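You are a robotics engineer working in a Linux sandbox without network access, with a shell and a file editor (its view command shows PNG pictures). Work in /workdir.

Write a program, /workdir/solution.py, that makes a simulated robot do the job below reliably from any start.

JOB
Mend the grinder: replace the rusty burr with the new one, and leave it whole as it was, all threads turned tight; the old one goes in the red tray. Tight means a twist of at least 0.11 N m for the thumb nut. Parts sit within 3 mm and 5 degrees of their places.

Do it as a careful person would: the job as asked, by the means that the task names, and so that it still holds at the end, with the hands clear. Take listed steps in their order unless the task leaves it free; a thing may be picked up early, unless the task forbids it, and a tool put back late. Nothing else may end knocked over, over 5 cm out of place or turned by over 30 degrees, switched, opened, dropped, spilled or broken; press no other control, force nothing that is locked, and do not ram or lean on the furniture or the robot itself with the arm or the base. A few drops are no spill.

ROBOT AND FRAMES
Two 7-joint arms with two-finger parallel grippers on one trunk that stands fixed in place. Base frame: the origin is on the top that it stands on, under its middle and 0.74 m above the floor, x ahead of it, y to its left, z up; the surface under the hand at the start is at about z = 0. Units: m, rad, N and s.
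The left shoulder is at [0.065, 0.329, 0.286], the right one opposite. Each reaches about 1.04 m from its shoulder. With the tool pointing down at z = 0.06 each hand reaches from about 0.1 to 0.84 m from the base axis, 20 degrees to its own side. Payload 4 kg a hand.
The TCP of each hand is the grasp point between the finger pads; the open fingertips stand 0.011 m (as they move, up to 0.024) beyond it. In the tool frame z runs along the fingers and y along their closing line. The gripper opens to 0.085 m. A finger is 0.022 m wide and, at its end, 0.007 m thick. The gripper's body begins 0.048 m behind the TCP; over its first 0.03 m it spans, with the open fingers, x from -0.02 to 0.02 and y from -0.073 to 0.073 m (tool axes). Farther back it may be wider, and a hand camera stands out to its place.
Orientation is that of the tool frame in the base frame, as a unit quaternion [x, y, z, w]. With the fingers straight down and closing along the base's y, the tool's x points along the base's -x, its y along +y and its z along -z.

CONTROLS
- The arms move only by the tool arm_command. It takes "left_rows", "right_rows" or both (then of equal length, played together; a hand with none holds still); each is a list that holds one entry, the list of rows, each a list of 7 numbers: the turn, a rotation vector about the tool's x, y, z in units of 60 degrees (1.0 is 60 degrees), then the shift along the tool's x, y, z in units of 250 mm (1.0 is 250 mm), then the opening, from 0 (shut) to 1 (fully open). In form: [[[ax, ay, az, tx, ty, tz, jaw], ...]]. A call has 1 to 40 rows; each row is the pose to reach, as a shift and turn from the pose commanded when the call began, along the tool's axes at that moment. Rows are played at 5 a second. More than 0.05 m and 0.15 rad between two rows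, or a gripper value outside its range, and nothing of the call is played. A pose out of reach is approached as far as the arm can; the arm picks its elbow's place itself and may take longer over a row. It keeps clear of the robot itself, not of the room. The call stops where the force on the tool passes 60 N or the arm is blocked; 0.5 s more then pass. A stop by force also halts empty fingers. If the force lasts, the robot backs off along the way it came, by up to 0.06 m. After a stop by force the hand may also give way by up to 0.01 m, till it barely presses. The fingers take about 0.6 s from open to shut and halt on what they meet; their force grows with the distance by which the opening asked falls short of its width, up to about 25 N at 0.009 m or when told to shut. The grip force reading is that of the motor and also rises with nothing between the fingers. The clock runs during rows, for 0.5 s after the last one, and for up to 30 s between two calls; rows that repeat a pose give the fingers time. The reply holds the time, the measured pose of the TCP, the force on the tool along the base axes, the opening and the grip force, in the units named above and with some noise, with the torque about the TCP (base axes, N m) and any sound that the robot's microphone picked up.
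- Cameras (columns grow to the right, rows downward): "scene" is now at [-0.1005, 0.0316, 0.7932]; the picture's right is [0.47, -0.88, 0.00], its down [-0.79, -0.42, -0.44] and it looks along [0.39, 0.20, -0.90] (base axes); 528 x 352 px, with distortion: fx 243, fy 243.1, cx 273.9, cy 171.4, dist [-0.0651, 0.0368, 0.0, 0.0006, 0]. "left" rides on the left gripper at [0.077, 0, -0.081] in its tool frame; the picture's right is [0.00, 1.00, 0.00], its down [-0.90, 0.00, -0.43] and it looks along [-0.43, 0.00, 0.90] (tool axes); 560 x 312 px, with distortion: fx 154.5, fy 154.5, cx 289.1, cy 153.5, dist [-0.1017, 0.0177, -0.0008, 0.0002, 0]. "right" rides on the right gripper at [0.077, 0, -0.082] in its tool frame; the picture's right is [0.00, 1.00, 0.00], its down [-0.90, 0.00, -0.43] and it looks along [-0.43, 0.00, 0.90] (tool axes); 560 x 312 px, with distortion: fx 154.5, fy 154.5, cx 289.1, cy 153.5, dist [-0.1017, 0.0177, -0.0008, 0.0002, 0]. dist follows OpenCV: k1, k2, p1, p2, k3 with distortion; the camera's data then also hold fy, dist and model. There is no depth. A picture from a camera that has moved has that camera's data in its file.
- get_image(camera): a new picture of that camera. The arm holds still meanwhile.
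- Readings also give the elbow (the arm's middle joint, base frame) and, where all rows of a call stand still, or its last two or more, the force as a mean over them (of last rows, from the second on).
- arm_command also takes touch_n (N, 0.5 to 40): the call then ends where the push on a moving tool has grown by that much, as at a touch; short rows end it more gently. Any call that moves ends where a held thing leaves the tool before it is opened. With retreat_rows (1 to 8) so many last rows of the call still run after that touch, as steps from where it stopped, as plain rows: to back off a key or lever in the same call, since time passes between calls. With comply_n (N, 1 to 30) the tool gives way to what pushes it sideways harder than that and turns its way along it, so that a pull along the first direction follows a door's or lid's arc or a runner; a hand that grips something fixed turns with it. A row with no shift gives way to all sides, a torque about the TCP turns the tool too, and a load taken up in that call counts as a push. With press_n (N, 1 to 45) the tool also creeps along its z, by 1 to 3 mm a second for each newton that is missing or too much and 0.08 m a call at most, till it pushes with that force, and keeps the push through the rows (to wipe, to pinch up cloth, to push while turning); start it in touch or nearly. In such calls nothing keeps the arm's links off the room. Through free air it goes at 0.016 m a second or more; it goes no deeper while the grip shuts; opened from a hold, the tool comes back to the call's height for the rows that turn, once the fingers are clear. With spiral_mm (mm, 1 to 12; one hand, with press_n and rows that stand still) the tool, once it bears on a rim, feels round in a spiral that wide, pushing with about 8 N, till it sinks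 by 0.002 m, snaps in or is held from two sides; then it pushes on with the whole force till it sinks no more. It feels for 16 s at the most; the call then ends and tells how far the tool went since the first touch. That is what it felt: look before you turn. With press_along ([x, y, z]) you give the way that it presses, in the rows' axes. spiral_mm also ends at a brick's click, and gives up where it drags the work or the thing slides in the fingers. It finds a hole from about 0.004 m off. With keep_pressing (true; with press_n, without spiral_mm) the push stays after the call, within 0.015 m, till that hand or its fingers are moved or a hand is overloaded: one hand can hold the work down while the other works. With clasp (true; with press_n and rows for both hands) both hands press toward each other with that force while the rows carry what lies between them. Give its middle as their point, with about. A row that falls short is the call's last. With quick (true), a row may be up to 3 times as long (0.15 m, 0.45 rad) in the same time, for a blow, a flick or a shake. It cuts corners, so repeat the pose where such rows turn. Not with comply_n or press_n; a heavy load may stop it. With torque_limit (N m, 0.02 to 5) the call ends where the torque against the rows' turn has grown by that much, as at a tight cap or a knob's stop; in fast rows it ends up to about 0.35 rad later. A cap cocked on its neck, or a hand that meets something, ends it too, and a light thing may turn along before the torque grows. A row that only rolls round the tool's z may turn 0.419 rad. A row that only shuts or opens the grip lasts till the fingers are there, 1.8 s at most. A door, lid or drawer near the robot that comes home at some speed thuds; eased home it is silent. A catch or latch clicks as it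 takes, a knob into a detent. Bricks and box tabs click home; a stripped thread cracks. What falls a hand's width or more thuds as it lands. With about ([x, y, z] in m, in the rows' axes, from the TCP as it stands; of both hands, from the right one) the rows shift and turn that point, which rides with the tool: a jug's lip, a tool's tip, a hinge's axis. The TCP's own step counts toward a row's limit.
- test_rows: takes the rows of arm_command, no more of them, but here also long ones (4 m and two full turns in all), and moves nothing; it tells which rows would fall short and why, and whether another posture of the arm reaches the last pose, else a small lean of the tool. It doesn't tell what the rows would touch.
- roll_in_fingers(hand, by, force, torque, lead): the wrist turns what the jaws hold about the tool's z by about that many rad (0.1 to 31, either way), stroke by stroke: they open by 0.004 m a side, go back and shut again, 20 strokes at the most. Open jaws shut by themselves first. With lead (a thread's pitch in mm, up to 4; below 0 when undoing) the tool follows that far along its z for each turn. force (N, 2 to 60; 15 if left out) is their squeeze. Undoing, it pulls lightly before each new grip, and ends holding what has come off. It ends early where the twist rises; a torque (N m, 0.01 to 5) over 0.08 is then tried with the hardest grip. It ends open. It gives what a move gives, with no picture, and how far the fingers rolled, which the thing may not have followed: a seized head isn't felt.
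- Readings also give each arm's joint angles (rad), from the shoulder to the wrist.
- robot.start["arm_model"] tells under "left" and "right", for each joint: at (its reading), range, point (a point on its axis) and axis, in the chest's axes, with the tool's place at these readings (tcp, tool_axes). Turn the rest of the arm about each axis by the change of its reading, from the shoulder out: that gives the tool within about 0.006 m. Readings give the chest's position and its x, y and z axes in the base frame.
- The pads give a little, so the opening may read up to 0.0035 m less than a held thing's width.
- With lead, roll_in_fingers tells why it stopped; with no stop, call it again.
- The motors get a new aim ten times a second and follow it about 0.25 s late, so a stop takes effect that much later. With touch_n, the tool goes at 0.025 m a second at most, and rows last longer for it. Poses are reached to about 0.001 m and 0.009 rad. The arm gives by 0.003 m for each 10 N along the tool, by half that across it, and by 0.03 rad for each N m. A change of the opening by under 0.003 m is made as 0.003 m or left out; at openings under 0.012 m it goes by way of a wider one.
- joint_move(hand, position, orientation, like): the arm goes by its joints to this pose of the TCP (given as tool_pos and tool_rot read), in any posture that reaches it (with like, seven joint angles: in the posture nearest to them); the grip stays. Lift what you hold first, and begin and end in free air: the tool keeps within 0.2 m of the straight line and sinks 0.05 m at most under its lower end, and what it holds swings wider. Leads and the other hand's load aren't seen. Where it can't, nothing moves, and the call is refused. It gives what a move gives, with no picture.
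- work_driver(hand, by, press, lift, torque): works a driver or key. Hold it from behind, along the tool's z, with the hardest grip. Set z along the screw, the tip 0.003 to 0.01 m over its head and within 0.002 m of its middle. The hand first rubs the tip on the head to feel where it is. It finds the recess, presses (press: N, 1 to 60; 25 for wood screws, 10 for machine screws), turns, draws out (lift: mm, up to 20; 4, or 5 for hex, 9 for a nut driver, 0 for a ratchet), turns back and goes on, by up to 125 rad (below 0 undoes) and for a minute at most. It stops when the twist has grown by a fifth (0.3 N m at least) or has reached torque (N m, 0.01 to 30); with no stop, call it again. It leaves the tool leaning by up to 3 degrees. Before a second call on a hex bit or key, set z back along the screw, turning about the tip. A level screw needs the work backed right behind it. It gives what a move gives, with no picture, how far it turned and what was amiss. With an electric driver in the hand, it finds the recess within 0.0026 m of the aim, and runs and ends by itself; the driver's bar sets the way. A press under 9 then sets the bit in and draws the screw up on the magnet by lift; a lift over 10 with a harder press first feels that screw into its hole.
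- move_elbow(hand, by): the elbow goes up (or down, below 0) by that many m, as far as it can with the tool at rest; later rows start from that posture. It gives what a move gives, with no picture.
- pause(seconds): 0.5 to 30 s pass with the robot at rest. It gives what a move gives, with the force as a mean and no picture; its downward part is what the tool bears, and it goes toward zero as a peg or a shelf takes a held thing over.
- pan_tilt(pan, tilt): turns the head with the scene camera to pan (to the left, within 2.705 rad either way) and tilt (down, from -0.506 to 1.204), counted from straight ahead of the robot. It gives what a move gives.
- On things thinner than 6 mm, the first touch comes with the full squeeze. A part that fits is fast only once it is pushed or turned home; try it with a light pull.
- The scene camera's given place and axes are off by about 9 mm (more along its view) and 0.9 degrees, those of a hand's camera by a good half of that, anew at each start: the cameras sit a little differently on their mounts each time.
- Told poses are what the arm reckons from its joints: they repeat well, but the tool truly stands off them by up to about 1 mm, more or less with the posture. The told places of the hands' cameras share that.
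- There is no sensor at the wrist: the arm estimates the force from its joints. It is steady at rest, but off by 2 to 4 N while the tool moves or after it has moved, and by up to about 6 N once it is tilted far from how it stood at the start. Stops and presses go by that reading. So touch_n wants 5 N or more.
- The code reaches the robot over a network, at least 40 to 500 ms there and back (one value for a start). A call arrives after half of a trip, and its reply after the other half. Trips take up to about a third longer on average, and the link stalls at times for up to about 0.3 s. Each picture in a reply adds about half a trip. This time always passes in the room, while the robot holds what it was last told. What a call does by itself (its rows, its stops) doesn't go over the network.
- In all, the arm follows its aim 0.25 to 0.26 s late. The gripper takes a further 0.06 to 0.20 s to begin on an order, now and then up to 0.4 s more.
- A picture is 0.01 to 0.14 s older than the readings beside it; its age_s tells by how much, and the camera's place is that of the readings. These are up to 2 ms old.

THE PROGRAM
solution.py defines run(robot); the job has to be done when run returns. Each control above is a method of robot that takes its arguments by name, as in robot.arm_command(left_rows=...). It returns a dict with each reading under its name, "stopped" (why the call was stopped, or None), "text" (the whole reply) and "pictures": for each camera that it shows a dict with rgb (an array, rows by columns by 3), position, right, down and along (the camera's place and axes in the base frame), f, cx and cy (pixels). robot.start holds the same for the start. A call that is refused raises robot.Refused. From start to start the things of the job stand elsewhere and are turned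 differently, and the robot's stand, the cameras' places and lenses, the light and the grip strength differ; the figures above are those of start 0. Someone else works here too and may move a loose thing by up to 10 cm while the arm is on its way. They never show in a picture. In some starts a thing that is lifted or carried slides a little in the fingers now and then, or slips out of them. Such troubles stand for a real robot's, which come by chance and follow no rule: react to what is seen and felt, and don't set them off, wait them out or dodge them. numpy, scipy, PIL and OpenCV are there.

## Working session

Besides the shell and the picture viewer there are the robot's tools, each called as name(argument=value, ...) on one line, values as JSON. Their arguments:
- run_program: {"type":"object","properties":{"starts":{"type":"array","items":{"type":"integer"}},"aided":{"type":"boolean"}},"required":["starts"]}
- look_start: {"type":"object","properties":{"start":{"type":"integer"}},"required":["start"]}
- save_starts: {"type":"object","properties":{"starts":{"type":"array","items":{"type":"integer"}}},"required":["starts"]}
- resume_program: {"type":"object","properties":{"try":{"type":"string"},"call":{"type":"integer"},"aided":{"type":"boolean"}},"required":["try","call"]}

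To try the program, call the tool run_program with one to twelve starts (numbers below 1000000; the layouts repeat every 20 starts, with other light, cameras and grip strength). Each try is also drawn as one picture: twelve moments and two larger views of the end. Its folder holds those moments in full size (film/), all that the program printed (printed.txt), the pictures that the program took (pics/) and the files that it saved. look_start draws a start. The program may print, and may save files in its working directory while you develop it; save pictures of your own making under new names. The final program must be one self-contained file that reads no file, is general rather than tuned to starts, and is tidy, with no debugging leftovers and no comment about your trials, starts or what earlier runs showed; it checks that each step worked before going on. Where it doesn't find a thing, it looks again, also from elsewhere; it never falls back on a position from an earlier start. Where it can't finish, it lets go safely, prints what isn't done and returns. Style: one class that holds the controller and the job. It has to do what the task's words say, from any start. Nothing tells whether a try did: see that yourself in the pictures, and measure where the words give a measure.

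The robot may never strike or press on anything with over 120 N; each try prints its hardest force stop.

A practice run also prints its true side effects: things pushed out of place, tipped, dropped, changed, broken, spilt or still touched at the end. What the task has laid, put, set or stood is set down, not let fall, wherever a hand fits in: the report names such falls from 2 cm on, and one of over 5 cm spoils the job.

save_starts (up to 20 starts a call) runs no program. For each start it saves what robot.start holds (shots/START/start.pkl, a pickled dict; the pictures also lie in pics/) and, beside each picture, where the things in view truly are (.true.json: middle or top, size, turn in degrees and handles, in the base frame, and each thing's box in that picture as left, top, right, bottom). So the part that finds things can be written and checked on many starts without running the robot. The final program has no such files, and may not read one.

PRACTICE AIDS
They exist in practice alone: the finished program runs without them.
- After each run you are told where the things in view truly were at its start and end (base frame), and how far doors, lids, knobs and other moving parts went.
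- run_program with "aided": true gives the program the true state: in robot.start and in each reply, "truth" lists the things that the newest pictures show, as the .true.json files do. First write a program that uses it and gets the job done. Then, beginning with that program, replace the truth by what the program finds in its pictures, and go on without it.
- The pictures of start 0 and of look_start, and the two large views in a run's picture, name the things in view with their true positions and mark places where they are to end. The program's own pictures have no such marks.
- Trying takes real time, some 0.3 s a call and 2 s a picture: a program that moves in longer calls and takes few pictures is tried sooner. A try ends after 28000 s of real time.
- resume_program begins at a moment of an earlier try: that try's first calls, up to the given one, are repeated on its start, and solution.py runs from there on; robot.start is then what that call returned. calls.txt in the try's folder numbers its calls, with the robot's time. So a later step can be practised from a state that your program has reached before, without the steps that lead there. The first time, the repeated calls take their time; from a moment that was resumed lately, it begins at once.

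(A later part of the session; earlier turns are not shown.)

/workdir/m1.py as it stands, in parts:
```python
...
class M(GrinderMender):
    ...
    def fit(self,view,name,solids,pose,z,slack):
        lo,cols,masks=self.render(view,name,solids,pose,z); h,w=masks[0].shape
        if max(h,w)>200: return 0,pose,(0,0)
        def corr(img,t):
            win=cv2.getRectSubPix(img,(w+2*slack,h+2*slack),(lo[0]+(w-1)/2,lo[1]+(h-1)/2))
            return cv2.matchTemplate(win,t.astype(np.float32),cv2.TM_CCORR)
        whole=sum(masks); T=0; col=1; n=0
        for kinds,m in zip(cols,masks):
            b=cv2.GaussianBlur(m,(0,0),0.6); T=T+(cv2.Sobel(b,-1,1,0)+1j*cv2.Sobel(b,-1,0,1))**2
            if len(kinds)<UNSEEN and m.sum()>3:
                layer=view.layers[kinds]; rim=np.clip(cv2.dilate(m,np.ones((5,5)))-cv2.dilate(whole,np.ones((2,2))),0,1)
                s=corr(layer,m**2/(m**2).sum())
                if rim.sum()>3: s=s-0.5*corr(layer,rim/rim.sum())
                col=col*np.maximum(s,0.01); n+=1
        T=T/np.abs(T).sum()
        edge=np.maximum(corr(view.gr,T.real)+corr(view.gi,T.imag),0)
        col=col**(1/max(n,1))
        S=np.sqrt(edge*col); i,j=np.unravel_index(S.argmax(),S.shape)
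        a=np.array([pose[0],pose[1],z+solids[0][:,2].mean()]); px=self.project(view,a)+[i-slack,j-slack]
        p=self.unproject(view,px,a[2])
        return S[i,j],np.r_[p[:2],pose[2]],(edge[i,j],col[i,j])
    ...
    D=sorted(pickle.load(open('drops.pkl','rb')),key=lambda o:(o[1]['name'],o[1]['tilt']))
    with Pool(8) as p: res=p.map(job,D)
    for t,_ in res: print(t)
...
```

```bash
cd /workdir; sed -i 's/whole=sum(masks); T=0; col=1; n=0/whole=sum(masks); T=0; col=np.ones((2*slack+1,)*2); n=0/; s/with Pool(8)/with Pool(2)/' m1.py; time python m1.py > m1.txt 2>&1; cut -c1-130 m1.txt | tail -135
```

```text
18/161 cover      h0.38 t  0 ->    0 0.82 (e0.81 c0.84) err   1 | alt - | other 0.14 | 0.0s
18/172 cover      h0.38 t  0 ->    0 0.94 (e0.97 c0.91) err   1 | alt - | other 0.44 | 0.1s
19/167 cover      h0.38 t  0 ->    0 0.89 (e0.93 c0.85) err   1 | alt - | other 0.47 | 0.1s
19/178 cover      h0.38 t  0 ->    0 0.91 (e0.94 c0.88) err   1 | alt - | other 0.47 | 0.1s
9/136 cover      h0.37 t  0 ->    0 0.91 (e0.92 c0.91) err   1 | alt - | other 0.44 | 0.1s
18/163 cover      h0.20 t  0 ->    0 0.87 (e0.85 c0.89) err   1 | alt - | other 0.31 | 0.1s
19/170 cover      h0.19 t  0 ->    0 0.92 (e0.92 c0.93) err   1 | alt - | other 0.35 | 0.1s
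9/139 cover      h0.18 t  0 ->    0 0.89 (e0.82 c0.96) err   1 | alt - | other 0.46 | 0.1s
9/148 cover      h0.37 t  5 ->    0 0.89 (e0.87 c0.91) err   2 | alt - | other 0.38 | 0.1s
17/14 cover      h0.39 t 13 ->    0 0.85 (e0.90 c0.81) err   5 | alt - | other 0.25 | 0.1s
17/14 cover      h0.19 t 13 ->    0 0.56 (e0.45 c0.71) err   3 | alt - | other 0.35 | 0.1s
17/14 cover      h0.21 t 13 ->    0 0.70 (e0.53 c0.92) err   3 | alt - | other 0.35 | 0.1s
14/159 cover      h0.37 t144 ->    0 0.80 (e0.77 c0.83) err   6 | alt - | other 0.44 | 0.1s
14/161 cover      h0.17 t144 ->    0 0.73 (e0.73 c0.72) err   6 | alt - | other 0.37 | 0.1s
14/165 cover      h0.19 t144 ->    0 0.76 (e0.76 c0.76) err   7 | alt - | other 0.37 | 0.1s
0/117 crank      h0.38 t  0 ->    0 0.81 (e0.80 c0.82) err   1 | alt 74 0.55 | other 0.54 | 9.6s
14/130 crank      h0.37 t  0 ->    0 0.75 (e0.77 c0.73) err   2 | alt 74 0.55 | other 0.57 | 9.4s
0/119 crank      h0.18 t  0 ->    0 0.80 (e0.74 c0.87) err   1 | alt -74 0.49 | other 0.46 | 15.1s
14/133 crank      h0.17 t  0 ->    0 0.83 (e0.81 c0.85) err   1 | alt -74 0.53 | other 0.45 | 13.7s
12/127 crank      h0.39 t 74 ->  -74 0.51 (e0.55 c0.47) err 167 | alt 74 0.42 | other 0.50 | 9.6s
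14/142 crank      h0.37 t 74 ->  -74 0.68 (e0.73 c0.64) err   1 | alt 0 0.48 | other 0.57 | 9.5s
14/144 crank      h0.17 t 74 ->  -74 0.61 (e0.60 c0.62) err   2 | alt 74 0.40 | other 0.44 | 14.4s
14/146 crank      h0.19 t 74 ->  -74 0.45 (e0.49 c0.42) err   4 | alt 0 0.36 | other 0.41 | 13.7s
18/144 crank      h0.38 t 74 ->   74 0.59 (e0.52 c0.67) err   5 | alt 0 0.45 | other 0.50 | 9.1s
18/146 crank      h0.19 t 74 ->   74 0.66 (e0.56 c0.78) err   4 | alt 0 0.44 | other 0.53 | 12.8s
18/148 crank      h0.20 t 74 ->   74 0.71 (e0.64 c0.79) err   2 | alt 0 0.51 | other 0.50 | 13.0s
19/151 crank      h0.38 t 74 ->  -74 0.74 (e0.82 c0.67) err   3 | alt 0 0.48 | other 0.51 | 9.3s
19/153 crank      h0.18 t 74 ->  -74 0.67 (e0.62 c0.71) err   4 | alt 0 0.44 | other 0.35 | 15.1s
19/155 crank      h0.20 t 74 ->  -74 0.65 (e0.67 c0.64) err   3 | alt 0 0.42 | other 0.48 | 13.4s
9/119 crank      h0.37 t 74 ->  -74 0.68 (e0.69 c0.67) err   4 | alt 74 0.47 | other - | 1.7s
9/121 crank      h0.17 t 74 ->  -74 0.52 (e0.39 c0.70) err   4 | alt 0 0.42 | other 0.43 | 14.8s
9/124 crank      h0.19 t 74 ->  -74 0.60 (e0.53 c0.67) err   3 | alt 0 0.44 | other 0.42 | 13.9s
17/12 crank      h0.39 t166 ->  -74 0.57 (e0.52 c0.64) err 130 | alt 74 0.47 | other 0.56 | 8.7s
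17/13 crank      h0.19 t166 ->  -74 0.51 (e0.53 c0.50) err 129 | alt 74 0.47 | other 0.51 | 14.6s
17/13 crank      h0.21 t166 ->  -74 0.46 (e0.44 c0.48) err 142 | alt 0 0.40 | other 0.43 | 12.2s
14/178 hopper     h0.37 t  0 ->    0 0.81 (e0.87 c0.75) err   1 | alt 180 0.59 | other 0.42 | 1.4s
14/189 hopper     h0.37 t  0 ->    0 0.80 (e0.85 c0.76) err   1 | alt 180 0.58 | other 0.42 | 1.4s
19/191 hopper     h0.38 t  0 ->    0 0.80 (e0.84 c0.75) err   1 | alt 180 0.62 | other 0.42 | 1.4s
9/160 hopper     h0.37 t  0 ->    0 0.81 (e0.86 c0.76) err   2 | alt 180 0.56 | other 0.55 | 1.8s
9/171 hopper     h0.37 t  0 ->    0 0.79 (e0.85 c0.73) err   1 | alt 180 0.57 | other 0.54 | 1.7s
14/180 hopper     h0.21 t  0 ->    0 0.75 (e0.90 c0.62) err   2 | alt 68 0.46 | other 0.30 | 1.8s
19/193 hopper     h0.22 t  0 ->    0 0.84 (e0.87 c0.81) err   1 | alt 68 0.50 | other 0.34 | 1.4s
9/163 hopper     h0.21 t  0 ->    0 0.81 (e0.84 c0.79) err   1 | alt 68 0.49 | other 0.23 | 1.3s
19/201 hopper     h0.38 t 67 ->   68 0.80 (e0.72 c0.90) err   2 | alt 180 0.45 | other 0.42 | 1.3s
19/204 hopper     h0.18 t 67 ->   68 0.76 (e0.71 c0.80) err   2 | alt 180 0.56 | other 0.36 | 1.6s
19/208 hopper     h0.20 t 67 ->   68 0.78 (e0.74 c0.83) err   2 | alt 180 0.56 | other 0.37 | 3.0s
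17/16 hopper     h0.39 t 68 ->   68 0.81 (e0.72 c0.90) err   2 | alt 180 0.47 | other 0.52 | 1.8s
17/16 hopper     h0.19 t 68 ->   68 0.71 (e0.65 c0.77) err   1 | alt 180 0.52 | other 0.36 | 1.6s
18/184 hopper     h0.38 t 68 ->   68 0.80 (e0.71 c0.90) err   1 | alt 180 0.42 | other 0.55 | 1.4s
18/186 hopper     h0.19 t 68 ->   68 0.76 (e0.68 c0.84) err   1 | alt 180 0.44 | other 0.43 | 2.2s
18/189 hopper     h0.20 t 68 ->   68 0.76 (e0.66 c0.86) err   0 | alt 180 0.55 | other 0.15 | 1.1s
14/276 new burr   h0.37 t  0 ->    0 0.65 (e0.51 c0.82) err   0 | alt 109 0.60 | other 0.49 | 1.7s
18/246 new burr   h0.38 t  0 ->    0 0.75 (e0.65 c0.86) err   0 | alt 109 0.47 | other 0.54 | 1.6s
18/256 new burr   h0.38 t  0 ->    0 0.81 (e0.74 c0.90) err   2 | alt 109 0.41 | other 0.54 | 1.6s
19/263 new burr   h0.38 t  0 ->    0 0.66 (e0.63 c0.69) err   2 | alt 109 0.51 | other 0.53 | 1.5s
19/274 new burr   h0.38 t  0 ->    0 0.61 (e0.61 c0.62) err   2 | alt 109 0.46 | other 0.51 | 1.5s
14/279 new burr   h0.22 t  0 ->    0 0.78 (e0.69 c0.88) err   1 | alt 109 0.55 | other 0.59 | 2.0s
18/248 new burr   h0.24 t  0 ->  109 0.55 (e0.44 c0.70) err  56 | alt 0 0.22 | other 0.47 | 1.9s
19/265 new burr   h0.23 t  0 ->    0 0.65 (e0.70 c0.60) err   1 | alt 109 0.47 | other 0.58 | 2.0s
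14/288 new burr   h0.37 t109 ->  109 0.64 (e0.45 c0.90) err  16 | alt 0 0.50 | other 0.52 | 1.5s
14/290 new burr   h0.17 t109 ->  109 0.62 (e0.53 c0.72) err   1 | alt 0 0.35 | other 0.54 | 2.3s
14/292 new burr   h0.19 t109 ->  109 0.64 (e0.49 c0.84) err   0 | alt 0 0.35 | other 0.53 | 2.3s
9/234 new burr   h0.37 t122 ->  109 0.59 (e0.42 c0.82) err  17 | alt 0 0.25 | other 0.51 | 1.5s
9/237 new burr   h0.17 t122 ->  109 0.59 (e0.47 c0.74) err   2 | alt 0 0.29 | other 0.51 | 2.4s
9/239 new burr   h0.19 t122 ->  109 0.45 (e0.32 c0.64) err 130 | alt 0 0.25 | other 0.43 | 2.3s
14/201 ring burr  h0.33 t  0 ->    0 0.80 (e0.81 c0.79) err   1 | alt 90 0.80 | other 0.70 | 1.4s
14/214 ring burr  h0.28 t  0 ->   90 0.81 (e0.66 c1.00) err  15 | alt 0 0.80 | other 0.59 | 1.5s
18/201 ring burr  h0.38 t  0 ->    0 0.82 (e0.80 c0.84) err   3 | alt 90 0.63 | other 0.65 | 1.3s
19/220 ring burr  h0.38 t  0 ->    0 0.89 (e0.85 c0.92) err   1 | alt 90 0.76 | other 0.55 | 0.4s
19/232 ring burr  h0.38 t  0 ->    0 0.84 (e0.80 c0.88) err   1 | alt 90 0.79 | other 0.73 | 0.7s
9/184 ring burr  h0.36 t  0 ->    0 0.79 (e0.83 c0.76) err   2 | alt 90 0.71 | other 0.62 | 1.1s
9/196 ring burr  h0.35 t  0 ->    0 0.85 (e0.86 c0.84) err   1 | alt 90 0.75 | other 0.68 | 1.4s
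14/205 ring burr  h0.21 t  0 ->    0 0.87 (e0.87 c0.88) err   1 | alt 90 0.61 | other 0.70 | 1.9s
18/203 ring burr  h0.22 t  0 ->    0 0.90 (e0.88 c0.92) err   1 | alt 90 0.62 | other 0.67 | 1.8s
19/223 ring burr  h0.22 t  0 ->    0 0.89 (e0.88 c0.90) err   2 | alt 90 0.71 | other 0.66 | 1.9s
9/187 ring burr  h0.21 t  0 ->    0 0.85 (e0.87 c0.83) err   1 | alt 90 0.74 | other 0.69 | 1.9s
18/212 ring burr  h0.38 t 17 ->    0 0.89 (e0.84 c0.95) err   3 | alt 90 0.78 | other 0.60 | 0.9s
18/214 ring burr  h0.19 t 17 ->    0 0.80 (e0.72 c0.88) err   2 | alt 90 0.61 | other 0.71 | 1.9s
18/216 ring burr  h0.20 t 17 ->    0 0.77 (e0.68 c0.88) err   3 | alt 90 0.64 | other 0.56 | 2.0s
14/229 rusty burr h0.35 t  0 ->    0 0.74 (e0.77 c0.71) err   2 | alt 109 0.56 | other 0.52 | 1.1s
9/209 rusty burr h0.36 t  0 ->    0 0.83 (e0.90 c0.75) err   1 | alt 109 0.54 | other 0.48 | 1.6s
9/221 rusty burr h0.37 t  0 ->    0 0.82 (e0.89 c0.75) err   1 | alt 109 0.56 | other 0.53 | 1.6s
14/233 rusty burr h0.23 t  0 ->    0 0.79 (e0.77 c0.80) err   1 | alt 109 0.52 | other 0.54 | 1.8s
9/213 rusty burr h0.22 t  0 ->    0 0.82 (e0.85 c0.78) err   2 | alt 109 0.46 | other 0.46 | 2.2s
9/226 rusty burr h0.22 t  0 ->    0 0.84 (e0.90 c0.78) err   3 | alt 109 0.52 | other 0.44 | 2.4s
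14/253 rusty burr h0.35 t 48 ->  109 0.63 (e0.50 c0.80) err   8 | alt 0 0.59 | other 0.51 | 1.3s
14/261 rusty burr h0.17 t 48 ->  109 0.55 (e0.47 c0.65) err   9 | alt 0 0.47 | other 0.52 | 1.8s
14/263 rusty burr h0.19 t 48 ->  109 0.62 (e0.50 c0.78) err   3 | alt 0 0.46 | other 0.48 | 1.6s
18/228 rusty burr h0.38 t109 ->  109 0.79 (e0.79 c0.79) err   3 | alt 0 0.52 | other 0.54 | 1.7s
18/230 rusty burr h0.19 t109 ->  109 0.80 (e0.75 c0.85) err   1 | alt 0 0.42 | other 0.48 | 2.6s
18/233 rusty burr h0.20 t109 ->  109 0.82 (e0.76 c0.88) err   1 | alt 0 0.44 | other 0.56 | 2.2s
19/244 rusty burr h0.38 t109 ->  109 0.76 (e0.74 c0.79) err   2 | alt 0 0.59 | other 0.53 | 1.1s
19/246 rusty burr h0.18 t109 ->  109 0.81 (e0.77 c0.87) err   1 | alt 0 0.45 | other 0.24 | 1.6s
19/248 rusty burr h0.20 t109 ->  109 0.82 (e0.79 c0.85) err   1 | alt 0 0.53 | other 0.49 | 2.3s
12/103 thumb nut  h0.39 t  0 ->    0 0.77 (e0.74 c0.80) err   1 | alt 90 0.73 | other 0.51 | 0.8s
12/115 thumb nut  h0.39 t  0 ->    0 0.78 (e0.73 c0.84) err   1 | alt 90 0.74 | other 0.41 | 1.0s
13/10 thumb nut  h0.37 t  0 ->    0 0.85 (e0.79 c0.92) err   2 | alt 90 0.85 | other 0.53 | 0.5s
16/12 thumb nut  h0.37 t  0 ->   90 0.77 (e0.69 c0.86) err   1 | alt 0 0.74 | other 0.38 | 0.9s
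17/10 thumb nut  h0.39 t  0 ->    0 0.79 (e0.72 c0.86) err   1 | alt 90 0.74 | other 0.52 | 1.0s
17/11 thumb nut  h0.39 t  0 ->    0 0.72 (e0.70 c0.73) err   3 | alt 90 0.68 | other 0.52 | 0.9s
18/103 thumb nut  h0.38 t  0 ->    0 0.87 (e0.81 c0.94) err   1 | alt 90 0.80 | other 0.47 | 1.2s
19/123 thumb nut  h0.38 t  0 ->    0 0.90 (e0.88 c0.92) err   1 | alt 90 0.87 | other 0.41 | 0.5s
5/10 thumb nut  h0.38 t  0 ->    0 0.86 (e0.83 c0.89) err   2 | alt 90 0.84 | other 0.43 | 0.5s
8/10 thumb nut  h0.38 t  0 ->    0 0.80 (e0.76 c0.85) err   2 | alt 90 0.78 | other 0.40 | 0.8s
12/105 thumb nut  h0.19 t  0 ->    0 0.88 (e0.85 c0.92) err   1 | alt 90 0.64 | other 0.39 | 2.0s
13/10 thumb nut  h0.18 t  0 ->    0 0.93 (e0.89 c0.97) err   1 | alt 90 0.65 | other - | 0.3s
16/13 thumb nut  h0.18 t  0 ->    0 0.86 (e0.80 c0.93) err   1 | alt 90 0.64 | other 0.51 | 2.4s
17/10 thumb nut  h0.19 t  0 ->    0 0.89 (e0.86 c0.93) err   1 | alt 90 0.61 | other 0.58 | 1.6s
18/105 thumb nut  h0.19 t  0 ->    0 0.90 (e0.88 c0.93) err   0 | alt 90 0.64 | other 0.54 | 1.9s
19/125 thumb nut  h0.18 t  0 ->    0 0.95 (e0.93 c0.96) err   1 | alt 90 0.63 | other 0.33 | 1.7s
5/10 thumb nut  h0.18 t  0 ->    0 0.90 (e0.88 c0.91) err   2 | alt 90 0.63 | other 0.48 | 1.5s
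8/10 thumb nut  h0.18 t  0 ->    0 0.91 (e0.86 c0.95) err   2 | alt 90 0.63 | other 0.45 | 2.5s
18/127 thumb nut  h0.38 t 90 ->   90 0.84 (e0.74 c0.95) err   1 | alt 0 0.74 | other 0.42 | 0.5s
18/129 thumb nut  h0.19 t 90 ->   90 0.84 (e0.76 c0.94) err   1 | alt 0 0.69 | other 0.30 | 0.7s
18/131 thumb nut  h0.20 t 90 ->   90 0.82 (e0.72 c0.93) err   1 | alt 0 0.65 | other 0.25 | 0.7s
0/100 thumb nut  h0.38 t180 ->    0 0.82 (e0.78 c0.86) err   2 | alt 90 0.79 | other - | 0.2s
0/102 thumb nut  h0.18 t180 ->    0 0.87 (e0.83 c0.92) err   1 | alt 90 0.66 | other - | 0.3s
0/104 thumb nut  h0.20 t180 ->    0 0.89 (e0.84 c0.94) err   1 | alt 90 0.76 | other - | 0.4s
14/111 thumb nut  h0.37 t180 ->    0 0.89 (e0.86 c0.93) err   1 | alt 90 0.83 | other - | 0.3s
14/113 thumb nut  h0.17 t180 ->    0 0.93 (e0.91 c0.95) err   1 | alt 90 0.67 | other 0.29 | 0.9s
14/118 thumb nut  h0.19 t180 ->    0 0.92 (e0.89 c0.96) err   1 | alt 90 0.78 | other 0.34 | 1.0s
19/134 thumb nut  h0.38 t180 ->    0 0.76 (e0.75 c0.76) err   2 | alt 90 0.75 | other 0.47 | 0.5s
19/136 thumb nut  h0.18 t180 ->    0 0.88 (e0.84 c0.93) err   1 | alt 90 0.69 | other 0.39 | 1.2s
19/139 thumb nut  h0.20 t180 ->    0 0.85 (e0.80 c0.90) err   1 | alt 90 0.76 | other 0.64 | 1.3s
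8/11 thumb nut  h0.38 t180 ->    0 0.84 (e0.80 c0.88) err   1 | alt 90 0.83 | other 0.48 | 0.7s
8/11 thumb nut  h0.19 t180 ->    0 0.91 (e0.86 c0.96) err   2 | alt 90 0.70 | other 0.33 | 0.7s
9/102 thumb nut  h0.37 t180 ->    0 0.81 (e0.79 c0.84) err   3 | alt 90 0.79 | other 0.42 | 0.9s
9/104 thumb nut  h0.17 t180 ->    0 0.87 (e0.84 c0.90) err   1 | alt 90 0.67 | other 0.60 | 1.1s
9/106 thumb nut  h0.19 t180 ->    0 0.89 (e0.84 c0.95) err   1 | alt 90 0.75 | other 0.47 | 1.5s
real	3m28.289s
user	6m24.925s
sys	0m9.277s
```

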